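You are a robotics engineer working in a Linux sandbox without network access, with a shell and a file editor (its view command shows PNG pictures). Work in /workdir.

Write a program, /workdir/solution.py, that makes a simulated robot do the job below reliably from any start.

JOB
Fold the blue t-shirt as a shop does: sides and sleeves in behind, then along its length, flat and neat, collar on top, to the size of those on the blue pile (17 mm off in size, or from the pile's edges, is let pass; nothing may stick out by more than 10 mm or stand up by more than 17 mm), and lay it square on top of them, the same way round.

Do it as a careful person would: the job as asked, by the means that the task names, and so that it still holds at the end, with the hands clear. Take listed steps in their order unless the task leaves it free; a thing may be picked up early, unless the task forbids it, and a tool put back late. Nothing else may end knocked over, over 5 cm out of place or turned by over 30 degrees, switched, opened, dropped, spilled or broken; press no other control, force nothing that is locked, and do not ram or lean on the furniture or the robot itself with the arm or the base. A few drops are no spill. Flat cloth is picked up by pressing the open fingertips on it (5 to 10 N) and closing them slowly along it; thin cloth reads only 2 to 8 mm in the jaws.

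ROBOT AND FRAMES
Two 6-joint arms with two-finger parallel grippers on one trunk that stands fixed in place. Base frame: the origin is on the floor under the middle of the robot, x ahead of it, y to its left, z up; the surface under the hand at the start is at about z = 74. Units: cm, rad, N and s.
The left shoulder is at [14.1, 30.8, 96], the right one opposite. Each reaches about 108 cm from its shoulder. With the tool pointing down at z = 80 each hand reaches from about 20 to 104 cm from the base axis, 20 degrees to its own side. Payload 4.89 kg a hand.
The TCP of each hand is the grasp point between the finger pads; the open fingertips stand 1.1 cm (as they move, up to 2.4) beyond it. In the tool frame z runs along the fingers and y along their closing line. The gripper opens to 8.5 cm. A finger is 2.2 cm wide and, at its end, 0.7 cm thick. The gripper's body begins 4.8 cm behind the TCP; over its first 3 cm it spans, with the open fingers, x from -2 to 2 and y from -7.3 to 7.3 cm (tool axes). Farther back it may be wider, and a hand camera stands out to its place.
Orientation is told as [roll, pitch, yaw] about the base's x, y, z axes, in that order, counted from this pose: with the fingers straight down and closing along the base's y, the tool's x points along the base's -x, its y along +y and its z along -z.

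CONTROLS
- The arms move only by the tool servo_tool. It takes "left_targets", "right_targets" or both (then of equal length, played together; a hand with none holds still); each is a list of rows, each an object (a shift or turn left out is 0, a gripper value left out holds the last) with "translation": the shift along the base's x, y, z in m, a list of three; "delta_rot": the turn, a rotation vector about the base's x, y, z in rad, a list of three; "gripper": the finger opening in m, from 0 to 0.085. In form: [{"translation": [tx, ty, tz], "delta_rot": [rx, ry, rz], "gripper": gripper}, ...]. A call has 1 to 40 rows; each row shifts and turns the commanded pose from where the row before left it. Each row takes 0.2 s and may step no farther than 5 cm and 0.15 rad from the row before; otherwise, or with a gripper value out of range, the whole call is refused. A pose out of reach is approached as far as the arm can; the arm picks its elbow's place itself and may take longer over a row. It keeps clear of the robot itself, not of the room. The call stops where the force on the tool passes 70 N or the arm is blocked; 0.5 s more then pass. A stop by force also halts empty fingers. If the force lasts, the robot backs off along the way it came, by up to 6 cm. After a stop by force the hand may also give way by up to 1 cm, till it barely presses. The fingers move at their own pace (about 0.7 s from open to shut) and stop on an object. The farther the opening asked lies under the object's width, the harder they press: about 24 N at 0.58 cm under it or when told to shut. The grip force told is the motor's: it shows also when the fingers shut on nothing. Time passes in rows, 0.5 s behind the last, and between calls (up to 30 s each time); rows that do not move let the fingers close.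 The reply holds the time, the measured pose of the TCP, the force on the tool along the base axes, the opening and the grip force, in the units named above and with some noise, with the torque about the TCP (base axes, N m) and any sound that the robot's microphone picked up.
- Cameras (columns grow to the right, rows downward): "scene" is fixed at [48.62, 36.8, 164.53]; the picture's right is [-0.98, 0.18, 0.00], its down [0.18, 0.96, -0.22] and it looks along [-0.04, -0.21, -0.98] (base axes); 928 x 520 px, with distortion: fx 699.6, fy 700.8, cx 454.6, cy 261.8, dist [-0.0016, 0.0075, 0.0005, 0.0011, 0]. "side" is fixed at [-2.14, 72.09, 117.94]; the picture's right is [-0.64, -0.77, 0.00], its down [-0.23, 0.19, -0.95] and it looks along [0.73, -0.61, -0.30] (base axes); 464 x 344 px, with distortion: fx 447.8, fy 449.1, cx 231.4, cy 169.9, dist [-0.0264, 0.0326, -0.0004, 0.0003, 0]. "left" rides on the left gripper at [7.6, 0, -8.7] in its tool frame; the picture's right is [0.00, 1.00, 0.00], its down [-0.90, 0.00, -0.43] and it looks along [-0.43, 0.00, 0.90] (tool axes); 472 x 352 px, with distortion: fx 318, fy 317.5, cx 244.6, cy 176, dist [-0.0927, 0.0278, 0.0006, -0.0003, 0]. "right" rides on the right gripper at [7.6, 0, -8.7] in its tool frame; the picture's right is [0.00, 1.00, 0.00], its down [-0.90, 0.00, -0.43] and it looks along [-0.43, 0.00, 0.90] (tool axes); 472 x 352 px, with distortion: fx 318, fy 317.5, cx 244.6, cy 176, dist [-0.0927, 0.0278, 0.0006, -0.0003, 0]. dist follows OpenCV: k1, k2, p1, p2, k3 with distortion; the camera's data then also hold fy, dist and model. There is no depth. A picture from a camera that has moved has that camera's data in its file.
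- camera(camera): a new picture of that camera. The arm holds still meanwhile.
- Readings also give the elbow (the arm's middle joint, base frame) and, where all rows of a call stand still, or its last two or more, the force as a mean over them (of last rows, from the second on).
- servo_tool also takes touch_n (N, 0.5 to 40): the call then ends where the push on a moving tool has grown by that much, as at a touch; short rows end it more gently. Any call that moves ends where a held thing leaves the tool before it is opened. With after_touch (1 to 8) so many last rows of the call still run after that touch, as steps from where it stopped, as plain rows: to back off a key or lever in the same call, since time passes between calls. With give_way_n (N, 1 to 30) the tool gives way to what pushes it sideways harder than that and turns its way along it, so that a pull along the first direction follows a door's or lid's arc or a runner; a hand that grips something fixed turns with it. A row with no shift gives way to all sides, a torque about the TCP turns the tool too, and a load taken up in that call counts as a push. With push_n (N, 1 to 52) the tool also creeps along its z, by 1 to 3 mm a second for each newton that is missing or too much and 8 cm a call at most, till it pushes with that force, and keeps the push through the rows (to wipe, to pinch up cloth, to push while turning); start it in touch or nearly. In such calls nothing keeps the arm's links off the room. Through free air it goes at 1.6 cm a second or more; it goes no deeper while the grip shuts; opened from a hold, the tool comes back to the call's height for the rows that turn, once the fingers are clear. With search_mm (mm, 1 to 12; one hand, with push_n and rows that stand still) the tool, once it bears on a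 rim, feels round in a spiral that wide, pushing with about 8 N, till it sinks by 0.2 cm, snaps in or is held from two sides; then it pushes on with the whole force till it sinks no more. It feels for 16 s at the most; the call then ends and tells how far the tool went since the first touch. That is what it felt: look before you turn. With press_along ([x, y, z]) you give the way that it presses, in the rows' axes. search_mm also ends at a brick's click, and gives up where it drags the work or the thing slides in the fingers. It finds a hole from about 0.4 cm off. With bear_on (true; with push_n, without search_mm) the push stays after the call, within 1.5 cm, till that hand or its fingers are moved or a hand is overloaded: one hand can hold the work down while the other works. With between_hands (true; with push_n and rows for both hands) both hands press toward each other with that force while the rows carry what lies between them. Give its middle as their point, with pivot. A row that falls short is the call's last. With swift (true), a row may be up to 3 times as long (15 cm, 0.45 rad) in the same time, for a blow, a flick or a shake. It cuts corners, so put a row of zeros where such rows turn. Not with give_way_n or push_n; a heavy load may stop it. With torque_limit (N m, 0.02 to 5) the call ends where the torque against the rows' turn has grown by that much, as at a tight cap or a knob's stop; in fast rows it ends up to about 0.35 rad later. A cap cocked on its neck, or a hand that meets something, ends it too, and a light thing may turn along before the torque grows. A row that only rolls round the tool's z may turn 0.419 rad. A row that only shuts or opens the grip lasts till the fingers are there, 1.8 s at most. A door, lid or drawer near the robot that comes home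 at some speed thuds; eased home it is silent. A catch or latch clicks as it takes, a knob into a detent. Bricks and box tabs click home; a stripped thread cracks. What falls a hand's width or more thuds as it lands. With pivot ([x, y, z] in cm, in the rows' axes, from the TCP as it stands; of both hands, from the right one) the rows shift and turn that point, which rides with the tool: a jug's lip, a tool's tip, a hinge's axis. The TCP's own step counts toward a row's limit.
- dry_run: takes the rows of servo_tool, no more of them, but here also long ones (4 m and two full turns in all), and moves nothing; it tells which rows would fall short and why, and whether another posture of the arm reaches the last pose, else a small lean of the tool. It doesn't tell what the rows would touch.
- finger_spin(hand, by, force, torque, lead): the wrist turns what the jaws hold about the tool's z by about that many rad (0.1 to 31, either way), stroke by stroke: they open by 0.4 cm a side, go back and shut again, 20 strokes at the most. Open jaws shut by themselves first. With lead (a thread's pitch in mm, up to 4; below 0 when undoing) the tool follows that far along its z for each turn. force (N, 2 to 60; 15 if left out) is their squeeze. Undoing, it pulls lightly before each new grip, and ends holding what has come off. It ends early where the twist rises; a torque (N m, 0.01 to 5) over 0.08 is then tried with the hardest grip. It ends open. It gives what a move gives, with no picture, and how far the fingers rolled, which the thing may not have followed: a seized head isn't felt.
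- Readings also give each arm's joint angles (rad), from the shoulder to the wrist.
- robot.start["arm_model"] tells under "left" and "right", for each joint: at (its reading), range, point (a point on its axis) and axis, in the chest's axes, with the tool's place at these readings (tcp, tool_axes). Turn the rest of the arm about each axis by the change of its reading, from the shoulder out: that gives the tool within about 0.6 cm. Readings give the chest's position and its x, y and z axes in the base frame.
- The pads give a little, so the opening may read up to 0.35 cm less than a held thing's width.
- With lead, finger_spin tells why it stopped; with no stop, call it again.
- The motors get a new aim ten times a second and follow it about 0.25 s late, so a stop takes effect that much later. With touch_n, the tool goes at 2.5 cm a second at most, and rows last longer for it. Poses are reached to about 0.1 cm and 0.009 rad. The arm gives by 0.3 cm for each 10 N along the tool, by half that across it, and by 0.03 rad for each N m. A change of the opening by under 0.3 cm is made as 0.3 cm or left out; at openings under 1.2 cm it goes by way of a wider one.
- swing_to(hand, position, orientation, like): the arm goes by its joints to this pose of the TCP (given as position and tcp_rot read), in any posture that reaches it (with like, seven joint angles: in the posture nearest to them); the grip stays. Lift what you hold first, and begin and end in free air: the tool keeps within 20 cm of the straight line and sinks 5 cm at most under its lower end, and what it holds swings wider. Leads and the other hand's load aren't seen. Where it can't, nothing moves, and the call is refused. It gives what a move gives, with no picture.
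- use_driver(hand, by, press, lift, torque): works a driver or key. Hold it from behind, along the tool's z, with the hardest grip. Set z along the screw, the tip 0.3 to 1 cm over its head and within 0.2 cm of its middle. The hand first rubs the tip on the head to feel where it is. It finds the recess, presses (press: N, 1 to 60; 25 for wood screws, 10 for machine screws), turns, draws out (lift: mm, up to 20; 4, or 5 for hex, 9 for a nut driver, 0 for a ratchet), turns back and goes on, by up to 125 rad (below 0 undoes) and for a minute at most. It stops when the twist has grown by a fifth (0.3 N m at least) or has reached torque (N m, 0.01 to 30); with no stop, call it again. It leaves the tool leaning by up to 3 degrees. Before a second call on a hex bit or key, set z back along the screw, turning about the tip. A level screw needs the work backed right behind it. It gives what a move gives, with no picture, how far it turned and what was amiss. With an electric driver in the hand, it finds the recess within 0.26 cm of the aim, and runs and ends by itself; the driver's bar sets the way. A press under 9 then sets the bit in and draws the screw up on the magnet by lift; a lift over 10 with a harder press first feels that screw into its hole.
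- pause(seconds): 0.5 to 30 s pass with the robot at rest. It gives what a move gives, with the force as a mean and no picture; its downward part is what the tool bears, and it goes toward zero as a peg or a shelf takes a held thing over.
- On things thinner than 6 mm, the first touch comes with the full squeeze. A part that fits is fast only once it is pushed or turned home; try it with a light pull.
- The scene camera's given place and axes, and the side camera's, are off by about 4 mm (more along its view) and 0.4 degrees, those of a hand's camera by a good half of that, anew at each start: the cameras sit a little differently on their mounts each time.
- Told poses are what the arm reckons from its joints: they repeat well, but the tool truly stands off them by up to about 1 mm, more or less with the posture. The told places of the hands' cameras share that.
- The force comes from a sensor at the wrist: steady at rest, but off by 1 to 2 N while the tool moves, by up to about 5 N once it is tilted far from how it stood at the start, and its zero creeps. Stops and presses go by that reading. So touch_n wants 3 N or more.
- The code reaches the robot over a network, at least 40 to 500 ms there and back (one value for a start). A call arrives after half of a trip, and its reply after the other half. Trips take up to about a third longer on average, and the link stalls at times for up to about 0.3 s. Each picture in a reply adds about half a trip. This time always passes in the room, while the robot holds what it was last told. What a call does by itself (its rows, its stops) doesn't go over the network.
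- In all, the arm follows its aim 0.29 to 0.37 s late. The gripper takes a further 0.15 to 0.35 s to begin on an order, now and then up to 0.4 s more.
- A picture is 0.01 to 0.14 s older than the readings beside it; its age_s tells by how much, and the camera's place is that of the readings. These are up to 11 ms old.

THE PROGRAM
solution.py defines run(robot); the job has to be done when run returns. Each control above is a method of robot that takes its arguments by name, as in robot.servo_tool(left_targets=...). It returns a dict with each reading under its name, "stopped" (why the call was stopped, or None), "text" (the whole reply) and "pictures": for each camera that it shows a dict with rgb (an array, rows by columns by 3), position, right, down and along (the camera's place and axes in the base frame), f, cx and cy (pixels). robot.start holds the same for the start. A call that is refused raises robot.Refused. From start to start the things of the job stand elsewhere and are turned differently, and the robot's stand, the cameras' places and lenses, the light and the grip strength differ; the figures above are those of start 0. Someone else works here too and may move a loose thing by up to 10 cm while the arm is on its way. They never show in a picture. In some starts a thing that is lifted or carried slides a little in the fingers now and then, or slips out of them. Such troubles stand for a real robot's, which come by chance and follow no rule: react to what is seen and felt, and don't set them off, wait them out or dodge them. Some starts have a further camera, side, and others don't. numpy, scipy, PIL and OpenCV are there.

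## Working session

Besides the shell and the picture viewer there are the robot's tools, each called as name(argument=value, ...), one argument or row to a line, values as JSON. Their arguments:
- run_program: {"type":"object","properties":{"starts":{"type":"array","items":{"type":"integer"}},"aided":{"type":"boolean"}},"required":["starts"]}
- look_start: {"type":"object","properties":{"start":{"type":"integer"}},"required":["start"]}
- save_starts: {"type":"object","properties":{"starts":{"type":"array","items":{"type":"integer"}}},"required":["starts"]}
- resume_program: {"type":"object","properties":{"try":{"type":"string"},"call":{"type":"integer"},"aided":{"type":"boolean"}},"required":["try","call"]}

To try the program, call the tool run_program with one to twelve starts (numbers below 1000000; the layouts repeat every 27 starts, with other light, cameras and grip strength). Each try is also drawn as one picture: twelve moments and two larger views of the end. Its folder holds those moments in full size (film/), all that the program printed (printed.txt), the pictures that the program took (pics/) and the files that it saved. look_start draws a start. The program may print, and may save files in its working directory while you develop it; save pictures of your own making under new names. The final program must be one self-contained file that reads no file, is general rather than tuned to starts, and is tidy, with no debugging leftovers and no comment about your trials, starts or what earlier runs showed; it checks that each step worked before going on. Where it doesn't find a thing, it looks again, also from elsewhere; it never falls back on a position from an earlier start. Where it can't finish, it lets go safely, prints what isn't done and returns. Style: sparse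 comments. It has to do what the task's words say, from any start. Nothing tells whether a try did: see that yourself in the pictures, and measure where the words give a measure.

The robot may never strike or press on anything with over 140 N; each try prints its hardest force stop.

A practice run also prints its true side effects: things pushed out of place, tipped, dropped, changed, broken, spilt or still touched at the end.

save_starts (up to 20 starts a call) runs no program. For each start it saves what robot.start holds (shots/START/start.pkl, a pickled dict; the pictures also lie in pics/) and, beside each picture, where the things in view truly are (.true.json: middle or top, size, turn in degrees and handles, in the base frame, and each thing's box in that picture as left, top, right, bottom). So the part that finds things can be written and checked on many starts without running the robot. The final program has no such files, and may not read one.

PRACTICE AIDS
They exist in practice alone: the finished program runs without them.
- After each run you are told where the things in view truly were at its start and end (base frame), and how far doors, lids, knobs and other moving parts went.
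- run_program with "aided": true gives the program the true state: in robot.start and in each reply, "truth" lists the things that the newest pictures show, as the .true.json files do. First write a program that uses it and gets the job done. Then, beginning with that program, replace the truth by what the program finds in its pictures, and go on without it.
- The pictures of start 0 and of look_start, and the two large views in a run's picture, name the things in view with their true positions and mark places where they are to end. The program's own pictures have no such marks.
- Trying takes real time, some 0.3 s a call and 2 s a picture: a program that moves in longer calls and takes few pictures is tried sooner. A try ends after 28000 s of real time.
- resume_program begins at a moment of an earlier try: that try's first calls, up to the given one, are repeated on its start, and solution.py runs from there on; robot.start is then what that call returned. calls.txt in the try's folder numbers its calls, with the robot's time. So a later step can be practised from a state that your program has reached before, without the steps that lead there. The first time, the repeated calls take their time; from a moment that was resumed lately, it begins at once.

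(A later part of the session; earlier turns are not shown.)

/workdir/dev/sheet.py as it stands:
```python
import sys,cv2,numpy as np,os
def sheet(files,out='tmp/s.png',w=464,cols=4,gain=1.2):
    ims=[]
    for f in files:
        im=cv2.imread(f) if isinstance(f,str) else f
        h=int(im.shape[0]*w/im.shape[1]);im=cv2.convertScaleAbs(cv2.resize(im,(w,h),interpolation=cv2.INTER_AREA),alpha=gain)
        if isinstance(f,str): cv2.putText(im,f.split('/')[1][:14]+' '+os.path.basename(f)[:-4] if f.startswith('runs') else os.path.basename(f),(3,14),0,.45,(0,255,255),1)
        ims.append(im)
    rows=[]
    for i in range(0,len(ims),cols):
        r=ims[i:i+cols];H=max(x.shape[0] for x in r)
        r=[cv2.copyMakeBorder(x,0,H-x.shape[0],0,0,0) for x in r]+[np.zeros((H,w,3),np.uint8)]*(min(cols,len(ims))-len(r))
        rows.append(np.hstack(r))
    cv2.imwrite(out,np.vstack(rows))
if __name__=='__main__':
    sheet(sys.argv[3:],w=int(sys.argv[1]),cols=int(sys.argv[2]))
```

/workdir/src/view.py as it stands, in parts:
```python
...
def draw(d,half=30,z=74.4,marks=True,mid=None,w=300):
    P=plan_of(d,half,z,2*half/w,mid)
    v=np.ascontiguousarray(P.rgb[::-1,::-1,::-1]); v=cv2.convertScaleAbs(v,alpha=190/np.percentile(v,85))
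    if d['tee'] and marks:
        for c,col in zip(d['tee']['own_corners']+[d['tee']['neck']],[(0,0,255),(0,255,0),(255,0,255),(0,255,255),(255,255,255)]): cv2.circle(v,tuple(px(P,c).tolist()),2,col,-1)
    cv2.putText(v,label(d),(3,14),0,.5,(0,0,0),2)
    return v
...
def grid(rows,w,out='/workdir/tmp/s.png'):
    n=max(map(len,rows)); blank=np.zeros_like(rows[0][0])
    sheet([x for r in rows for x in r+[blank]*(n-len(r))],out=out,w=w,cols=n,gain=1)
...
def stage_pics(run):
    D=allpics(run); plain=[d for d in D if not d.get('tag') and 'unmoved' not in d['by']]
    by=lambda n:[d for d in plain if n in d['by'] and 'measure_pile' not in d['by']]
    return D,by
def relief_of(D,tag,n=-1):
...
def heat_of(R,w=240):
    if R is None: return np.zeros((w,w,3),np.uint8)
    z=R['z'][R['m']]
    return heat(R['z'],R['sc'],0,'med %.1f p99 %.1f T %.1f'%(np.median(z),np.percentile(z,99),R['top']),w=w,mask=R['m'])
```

View /workdir/tmp/s1.png

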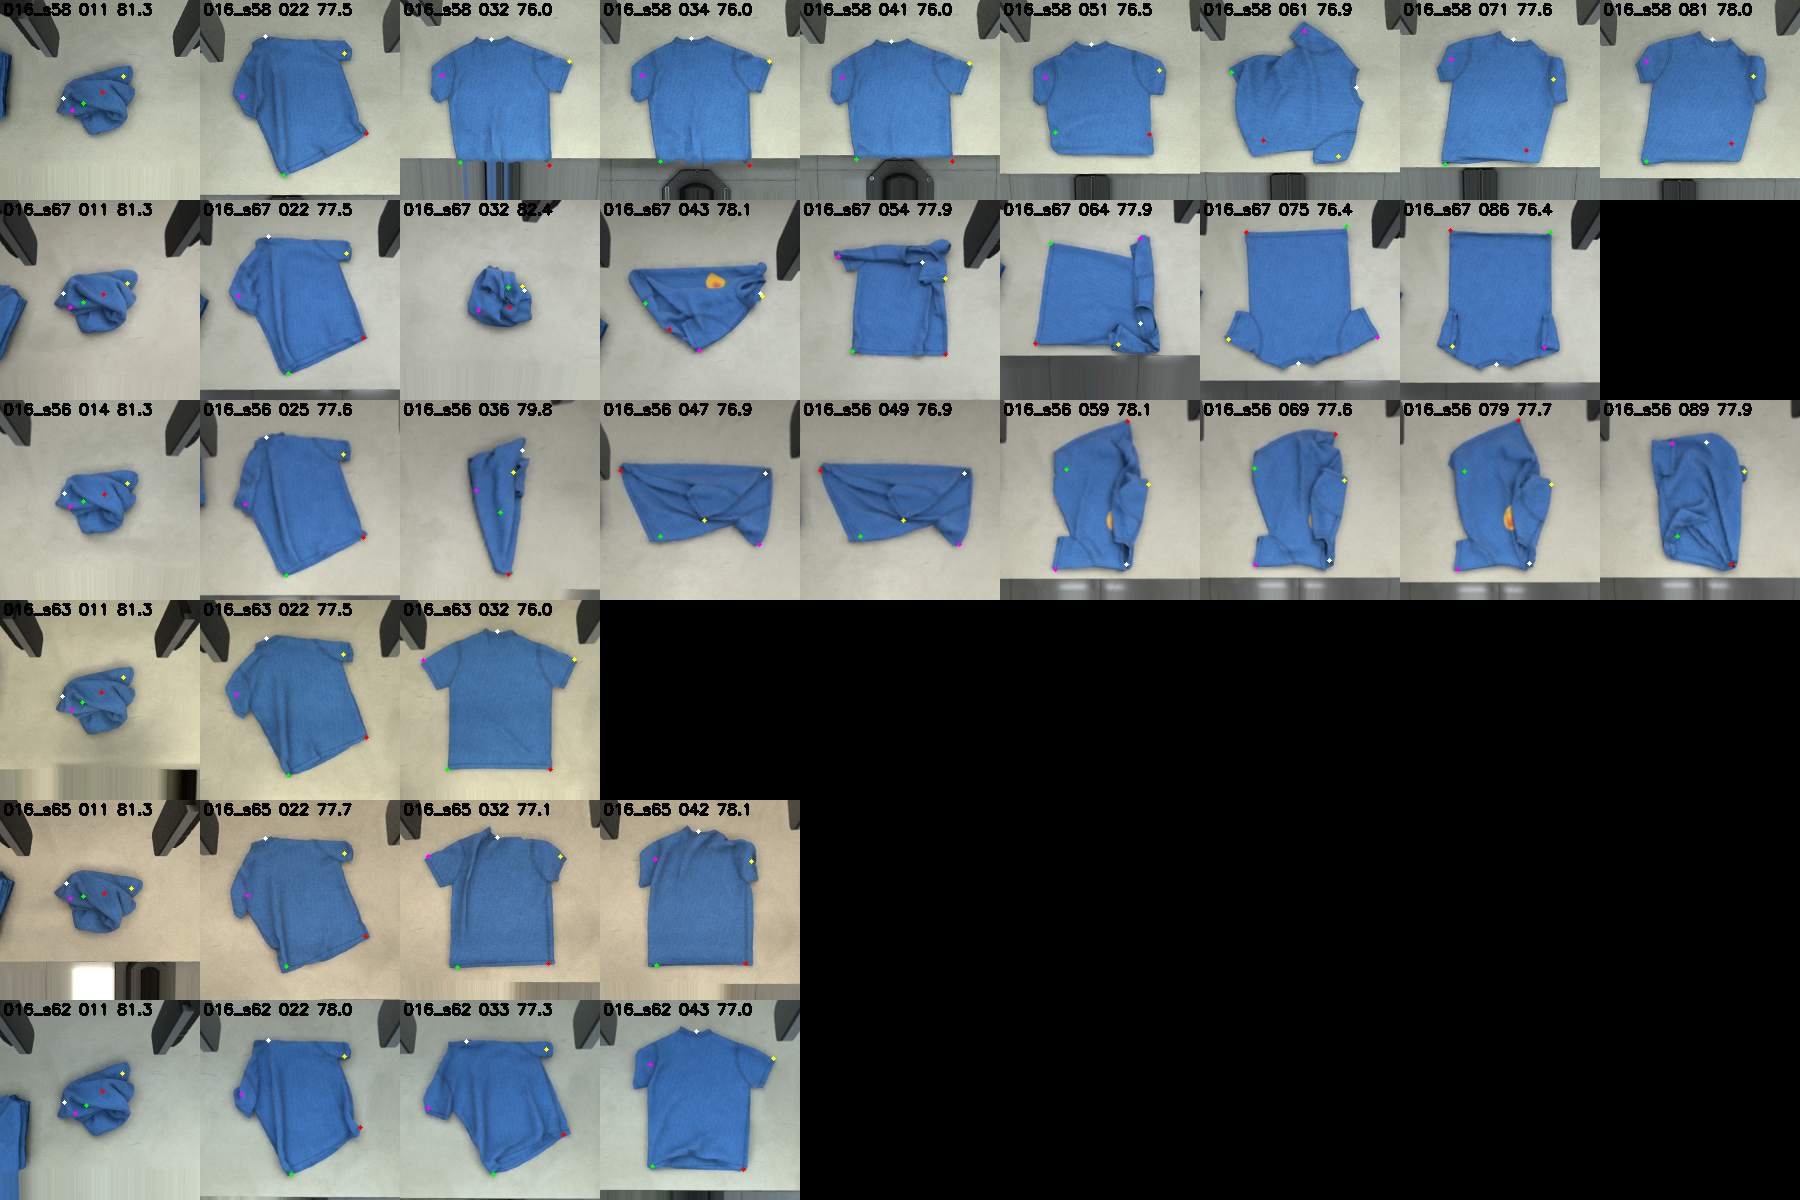

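View /workdir/tmp/s2.png

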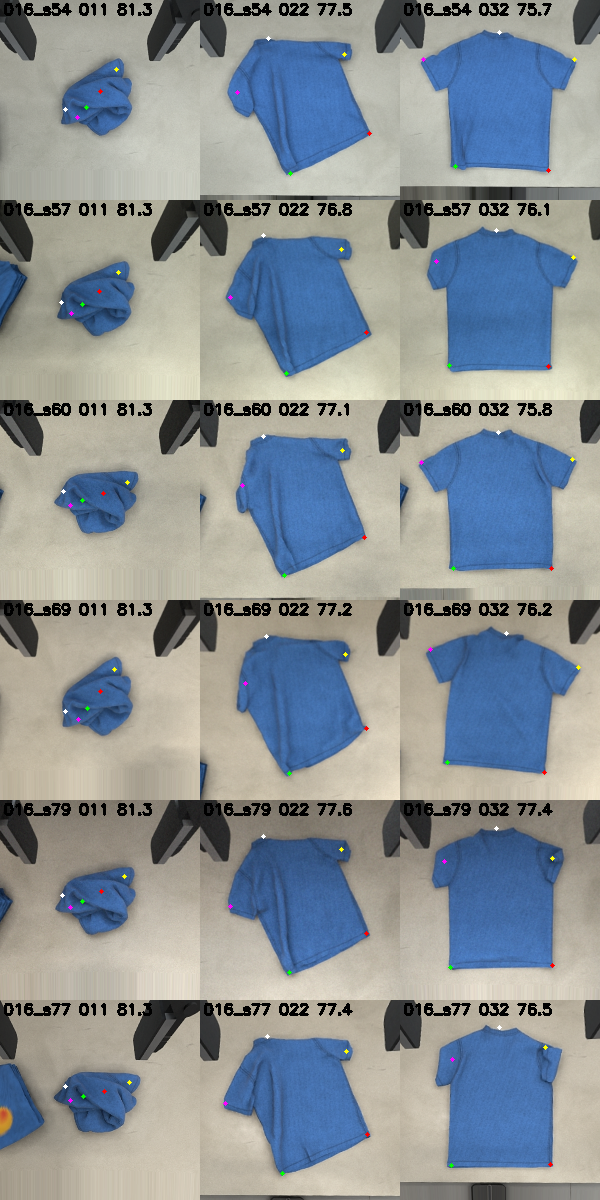

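```bash
cd /workdir; show(){ echo "=== $1"; grep -E "^\[....\] #($2) " runs/016_start$1/log.txt | cut -c1-330; }; show 58 '2[2-9]|3[0-2]'; show 67 '2[2-9]|3[0-2]'; show 56 '2[5-9]|3[0-6]'; show 62 '4[3-9]|5[0-2]'; show 54 '2[2-9]|3[0-2]'
```

```text
=== 58
[ 716] #22 pic left ([70.6, 1.0, 74.7], 77.5)
[ 721] #23 t=53.9 n=11  ('l', [46.05, 3.72, 82.28], 4.0, [0.1, 0.4, 0.3]) ('r', [57.54, -18.97, 82.35], 4.04, [0.8, 0.0, 0.0])
[ 723] #24 pic left ([70.6, 1.0, 74.7], 77.5)
[ 742] #25 t=56.1 n=4  ('l', [46.02, 3.67, 76.51], 4.0, [-0.2, 0.2, 1.7]) ('r', [57.51, -18.89, 76.49], 4.04, [0.9, -0.1, 0.3])
[ 850] #26 t=60.4 n=7  ('l', [46.02, 3.67, 76.69], 0.16, [0.4, 0.1, 2.7]) ('r', [57.46, -18.89, 76.55], 0.32, [0.5, -0.5, 2.7])
[ 944] #27 t=63.6 n=10  ('l', [60.94, 12.71, 117.84], 0.16, [0.0, -0.4, -0.6]) ('r', [60.86, -12.65, 117.91], 0.32, [0.4, -0.3, -0.9])
[1003] #28 t=66.3 n=33 {'touch_n': 3.5} ('l', [60.98, 15.06, 117.73], 0.16, [-0.3, -2.1, -0.1]) ('r', [60.84, -15.1, 117.89], 0.32, [0.0, 1.7, -0.5]) stopped in row 10 (right hand): the force on the tool changed by as much as was asked; the commanded pose now lies on the row's line, as far along as the tool got
[1152] #29 t=73.9 n=33  ('l', [44.93, 14.65, 77.06], 0.16, [-0.1, -1.2, -1.3]) ('r', [44.97, -14.66, 77.02], 0.32, [1.2, 0.7, 0.0])
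[1193] #30 t=78.3 n=14  ('l', [40.79, 14.73, 83.0], 2.95, [0.1, -0.1, -0.4]) ('r', [40.85, -14.74, 83.02], 3.0, [0.6, -0.6, -0.3])
[1224] #31 t=82.2 n=14  ('l', [58.98, 6.9, 128.34], 8.52, [-0.1, 0.8, 0.0]) ('r', [42.12, -47.95, 112.0], 8.52, [0.2, 0.0, -0.5])
[1227] #32 pic left ([56.4, 5.3, 74.1], 76.0)
=== 67
[ 707] #22 pic right ([79.0, -6.6, 74.7], 77.5)
[ 712] #23 t=47.8 n=14  ('l', [54.73, -4.08, 82.29], 4.05, [-0.3, 0.2, 0.1]) ('r', [64.67, -25.87, 82.29], 3.99, [0.3, 0.2, 0.9])
[ 713] #24 pic left ([79.0, -6.6, 74.7], 77.5)
[ 727] #25 t=49.2 n=3  ('l', [54.77, -4.11, 76.58], 4.08, [0.3, -0.5, 0.4]) ('r', [64.57, -25.85, 76.53], 3.99, [-0.2, 0.5, 0.7])
[1032] #26 t=62.1 n=7  ('l', [54.77, -4.12, 76.67], 0.81, [-0.1, 0.2, 4.4]) ('r', [64.54, -25.8, 76.59], 0.69, [0.6, 0.5, 3.3])
[1098] #27 t=64.9 n=10  ('l', [69.32, 3.53, 117.82], 0.75, [-0.2, -0.6, -0.6]) ('r', [69.26, -20.27, 117.89], 0.33, [-0.5, 0.1, -0.8])
[1134] #28 t=68.5 n=35 {'touch_n': 3.5} ('l', [69.36, 8.84, 117.79], 0.0, [-0.2, -0.1, -0.1]) ('r', [69.26, -25.66, 117.94], 0.33, [-0.1, -0.3, -0.1]) stopped in row 16 (left hand): the held thing left the tool; the commanded pose is now the measured one
[1160] #29 t=70.8 n=8  ('r', [69.24, -25.71, 82.04], 0.33, [0.2, 0.4, 0.2])
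[1178] #30 t=72.8 n=6  ('r', [69.23, -25.69, 87.99], 3.99, [-0.3, 0.1, 0.4])
[1186] #31 t=76.3 n=13  ('l', [41.99, 41.96, 112.02], 8.49, [-0.2, -0.7, -0.1]) ('r', [64.51, -15.31, 129.04], 8.52, [-0.1, 0.0, -0.3])
[1188] #32 pic right ([70.8, -24.5, 76.6], 82.4)
=== 56
[ 800] #25 pic left ([85.3, 2.1, 74.7], 77.6)
[ 806] #26 t=60.9 n=13  ('l', [61.17, 4.27, 82.37], 4.0, [0.4, 0.2, -0.1]) ('r', [72.28, -17.89, 82.33], 4.04, [0.3, 0.5, 0.7])
[ 808] #27 pic left ([85.3, 2.1, 74.7], 77.6)
[ 827] #28 t=63.2 n=4  ('l', [61.26, 4.27, 76.48], 4.0, [-0.2, 0.3, 1.9]) ('r', [72.31, -17.91, 76.57], 4.04, [0.2, 0.2, 1.9])
[1011] #29 t=71.6 n=7  ('l', [61.35, 4.29, 76.65], 0.72, [0.3, 0.4, 4.1]) ('r', [72.32, -17.87, 76.69], 0.36, [0.9, 0.1, 3.1])
[1090] #30 t=74.6 n=10  ('l', [74.83, 12.35, 117.8], 0.68, [-0.4, 0.0, -0.9]) ('r', [74.83, -12.39, 117.78], 0.36, [0.0, 0.5, -0.5])
[1130] #31 t=78.1 n=34 {'touch_n': 3.5} ('l', [74.88, 16.03, 117.84], 0.56, [-0.6, 0.8, -0.5]) ('r', [74.95, -16.14, 117.78], 0.36, [0.0, 0.4, 0.3]) stopped in row 13 (right hand): the force on the tool changed by as much as was asked; the commanded pose now lies on the row's line, as far along as the tool got
[1208] #32 t=85.8 n=34  ('l', [58.91, 15.66, 77.01], 0.0, [1.7, 0.0, 0.9]) ('r', [58.89, -15.64, 77.06], 0.36, [0.9, 0.7, 0.7])
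[1219] #33 t=86.9 n=1  ('r', [58.92, -15.62, 77.09], 0.36, [1.1, 0.6, 0.9])
[1231] #34 t=89.0 n=6  ('r', [58.9, -15.62, 83.07], 4.04, [0.4, 1.1, 0.0])
[1236] #35 t=94.1 n=16  ('l', [66.61, 12.43, 129.56], 8.53, [0.4, 0.2, 0.4]) ('r', [42.02, -46.96, 111.99], 8.53, [0.0, 0.7, 0.1])
[1238] #36 pic left ([84.3, -13.3, 75.6], 79.8)
=== 62
[1382] #43 pic left ([58.4, -0.1, 74.5], 77.0)
[1388] #44 t=122.4 n=17  ('l', [67.57, 19.52, 82.35], 2.84, [-0.6, 0.6, -0.1]) ('r', [37.8, 15.75, 82.32], 2.84, [-0.4, 0.5, 0.3])
[1390] #45 pic right ([58.4, -0.1, 74.5], 77.0)
[1397] #46 t=124.8 n=3  ('r', [37.83, 15.69, 76.71], 2.81, [0.4, 0.3, 2.7]) ('l', [67.55, 19.49, 76.73], 2.84, [-0.7, 1.0, 4.3])
[1426] #47 t=127.3 n=7  ('r', [37.87, 14.48, 76.71], 0.0, [0.0, 1.0, 4.1]) ('l', [67.57, 18.29, 76.81], 0.0, [-0.6, 1.3, 4.9])
[1451] #48 t=129.7 n=6  ('r', [37.81, 14.41, 82.57], 4.0, [-0.3, 0.7, -0.1]) ('l', [67.55, 18.22, 82.57], 4.0, [0.0, 0.5, -0.3])
[1459] #49 t=134.2 n=16  ('l', [58.68, 2.24, 121.59], 8.53, [-0.3, -0.4, 0.8]) ('r', [41.99, -47.8, 112.02], 8.53, [0.3, 0.5, -0.5])
[1464] #50 pic left ([58.3, 0.0, 74.5], 76.9)
[1473] #51 t=139.8 n=17  ('l', [67.56, 18.25, 82.3], 2.84, [-0.2, 0.2, -0.5]) ('r', [37.84, 15.53, 82.35], 2.84, [0.2, 0.0, 0.7])
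[1475] #52 pic right ([58.3, 0.0, 74.5], 76.9)
=== 54
[ 796] #22 pic left ([61.1, 1.3, 74.7], 77.5)
[ 801] #23 t=52.2 n=12  ('l', [36.63, 2.89, 82.31], 4.03, [0.4, 0.9, 0.3]) ('r', [47.69, -19.33, 82.35], 3.99, [0.8, 0.0, 0.4])
[ 803] #24 pic left ([61.1, 1.3, 74.7], 77.5)
[ 823] #25 t=54.0 n=4  ('l', [36.74, 2.86, 76.51], 4.03, [-0.6, 0.1, 2.0]) ('r', [47.54, -19.33, 76.52], 4.03, [0.2, 0.1, 1.5])
[1022] #26 t=62.1 n=7  ('l', [36.73, 2.89, 76.67], 0.35, [-0.4, 0.8, 4.0]) ('r', [47.61, -19.31, 76.68], 0.59, [0.3, -0.2, 4.6])
[1105] #27 t=65.2 n=10  ('l', [52.19, 12.36, 117.8], 0.32, [-0.2, -0.4, -0.1]) ('r', [52.18, -12.39, 117.81], 0.24, [0.6, -0.4, -0.7])
[1137] #28 t=67.6 n=34 {'touch_n': 3.5} ('l', [52.21, 14.34, 117.78], 0.32, [0.3, -1.7, 0.2]) ('r', [52.17, -14.32, 117.77], 0.24, [-0.1, 2.0, 0.3]) stopped in row 8 (right hand): the force on the tool changed by as much as was asked; the commanded pose now lies on the row's line, as far along as the tool got
[1216] #29 t=75.1 n=33  ('l', [36.23, 13.99, 77.02], 0.32, [1.0, -0.7, 3.3]) ('r', [36.24, -13.98, 77.06], 0.24, [1.0, 0.3, 0.0])
[1246] #30 t=79.3 n=14  ('l', [32.13, 13.95, 83.06], 3.04, [0.5, -0.1, -0.3]) ('r', [32.12, -13.95, 82.92], 3.04, [0.6, -0.1, -0.3])
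[1251] #31 t=83.1 n=14  ('l', [54.78, 4.35, 127.83], 8.5, [0.6, 0.0, -2.0]) ('r', [42.05, -48.04, 112.01], 8.5, [0.3, 0.4, 0.2])
[1253] #32 pic left ([57.1, 0.3, 74.4], 75.7)
```

```bash
cd /workdir; cat > tmp/a1.py <<'E'
import sys; sys.path.insert(0,'/workdir/src')
from view import *
run=sys.argv[1]; S=list(map(int,sys.argv[2:])); rows=[]; w=190
for s in S:
    D,by=stage_pics(f'{run}_start{s}'); z=np.zeros((w,w,3),np.uint8)
    T=lambda tag:[d for d in D if d.get('tag')==tag]
    row=[draw(by('fold_sides')[-1],23,w=w,marks=False) if by('fold_sides') else z,heat_of(relief_of(D,'fold_sides'),w)]
    for tag,zz in (('fold_length',75.5),('turn_over',75.5),('line_up',75.5),('check',81.7)):
        row+=[draw(T(tag)[0],15,zz,w=w,marks=False) if T(tag) else z,heat_of(relief_of(D,tag),w)]
    rows.append(row)
for k in range(0,len(rows),7): grid(rows[k:k+7],w,f'/workdir/tmp/s{k//7+1}.png')
E
python3 tmp/a1.py 016 54 57 60 63 65 79 77; for s in 54 57 60 79 77; do echo "=== $s"; grep -v "^\[....\] #" runs/016_start$s/log.txt | cut -c1-170 | grep -E "layout|beyond|strip|halved|package|on pile|first"; done
```

```text
=== 54
[   1] layout 8 ('L1', 1.6, 4.2, 2.4, 0, 0.35, (0, 1), 5.5)
[1253] beyond 1 [7.66, 15.31]
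[1382] beyond 1 [-1.21, 0.04]
[1382] first crease 0.03 -1.22
[1382] beyond -1 [6.78, 14.5]
[1558] beyond -1 [-0.16, -0.85]
[1575] strip [56.0, 0.63] 2.51 16.43 42.68
[1865] halved [42.55, 0.26] 2.26 17.42 20.99
[1885] package [42.06, 0.23] -177.9 17.22 21.76 [0.29, -3.57] 0.92
[2172] package [49.93, 15.12] 7.17 17.35 21.76 [0.3, -3.52] 0.89
[2349] package [81.63, 81.23] 7.42 17.34 21.56 [0.43, -3.2] 0.9
[2501] package [50.91, 78.67] 10.37 17.6 22.92 [0.24, -4.19] 0.87
[2501] on pile [0.61, -0.42] 3.92 [0.14, -1.42]
=== 57
[   0] layout 22 ('L2', 1.0, 3.5, 2.4, 2.6, 0.35, (0, 1), 5.5)
[1115] beyond 1 [7.84, 13.14]
[1250] beyond 1 [-1.46, -0.96]
[1250] first crease 0.01 -1.53
[1250] beyond -1 [6.68, 13.53]
[1361] beyond -1 [0.58, 0.02]
[1376] strip [56.4, 0.28] 1.02 17.61 44.02
[1574] halved [66.34, 0.45] 0.78 18.2 23.67
[1890] package [52.64, -1.42] 174.81 17.89 20.59 [-1.15, -3.73] 0.86
[2179] package [60.14, 11.92] -25.44 18.18 21.23 [-1.5, -3.82] 0.85
[2328] package [84.98, 53.54] -22.67 18.72 20.82 [-1.09, -3.26] 0.87
[2480] package [55.89, 65.1] -29.87 18.53 21.57 [-1.5, -4.1] 0.86
[2480] on pile [-0.94, -0.55] -6.3 [-0.89, -1.52]
=== 60
[   0] layout 17 ('L2', 1.0, 3.5, 2.4, 2.6, 0.35, (0, 1), 5.5)
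[1188] beyond 1 [8.13, 15.9]
[1296] beyond 1 [-0.79, -0.01]
[1296] first crease 0.02 -0.91
[1296] beyond -1 [6.83, 14.9]
[1413] beyond -1 [0.47, -0.27]
[1427] strip [61.26, -5.38] 4.31 17.47 43.71
[1695] halved [71.4, -4.72] 3.5 17.84 22.76
[1981] package [56.28, -5.79] -178.76 18.21 20.48 [-1.02, -5.5] 0.9
[2227] package [68.41, 3.92] -19.18 18.1 20.52 [-0.86, -5.27] 0.92
[2362] package [88.46, 26.01] -16.55 18.14 20.99 [-0.92, -5.16] 0.9
[2505] package [59.76, 34.22] -21.24 17.9 22.46 [-1.03, -7.01] 0.91
[2505] on pile [-0.64, 0.68] -4.4 [-0.21, -1.22]
=== 79
[   0] layout 3 ('L1', 1.0, 3.5, 2.0, 0, 0.35, (1,), 8)
[1189] beyond 1 [7.96, 11.94]
[1305] beyond 1 [-0.56, -1.18]
[1305] first crease -0.02 -0.74
[1305] beyond -1 [7.17, 8.83]
[1421] beyond -1 [0.11, -0.82]
[1435] strip [55.61, 0.05] 1.14 17.01 43.28
[1715] halved [41.7, -0.76] -1.15 18.81 22.02
[1734] package [41.17, -0.76] -179.94 18.8 22.4 [-1.65, -3.02] 0.93
[1979] package [39.43, 14.92] -24.26 18.91 22.43 [-1.57, -3.04] 0.93
[2153] package [37.09, 47.46] -25.17 18.99 22.27 [-1.55, -2.96] 0.93
[2332] package [49.61, 72.24] -16.88 19.62 22.32 [-0.82, -2.75] 0.91
[2332] on pile [0.09, 0.77] 8.0 [0.44, 1.12]
=== 77
[   0] layout 23 ('L1h', 1.0, 4.2, 2.8, 0, 0.35, (1,), 9)
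[1103] beyond 1 [8.22, 11.04]
[1225] beyond 1 [0.28, -0.51]
[1225] first crease -0.03 0.2
[1225] beyond -1 [8.19, 7.77]
[1349] beyond -1 [-0.34, -0.34]
[1365] strip [64.92, 0.49] -2.87 17.23 43.38
[1664] halved [51.16, 0.85] -4.28 18.05 21.28
[1683] package [50.56, 0.9] 175.99 18.05 22.17 [0.01, -3.28] 0.93
[1980] package [59.63, 13.3] 28.91 17.88 22.29 [0.1, -3.2] 0.93
[2140] package [76.31, 31.84] 29.88 17.97 22.17 [0.03, -3.07] 0.93
[2316] package [64.81, 51.37] -60.91 19.59 26.44 [-2.94, -4.88] 0.78
[2316] on pile [-4.57, -0.41] -91.04 [0.33, -0.2]
```

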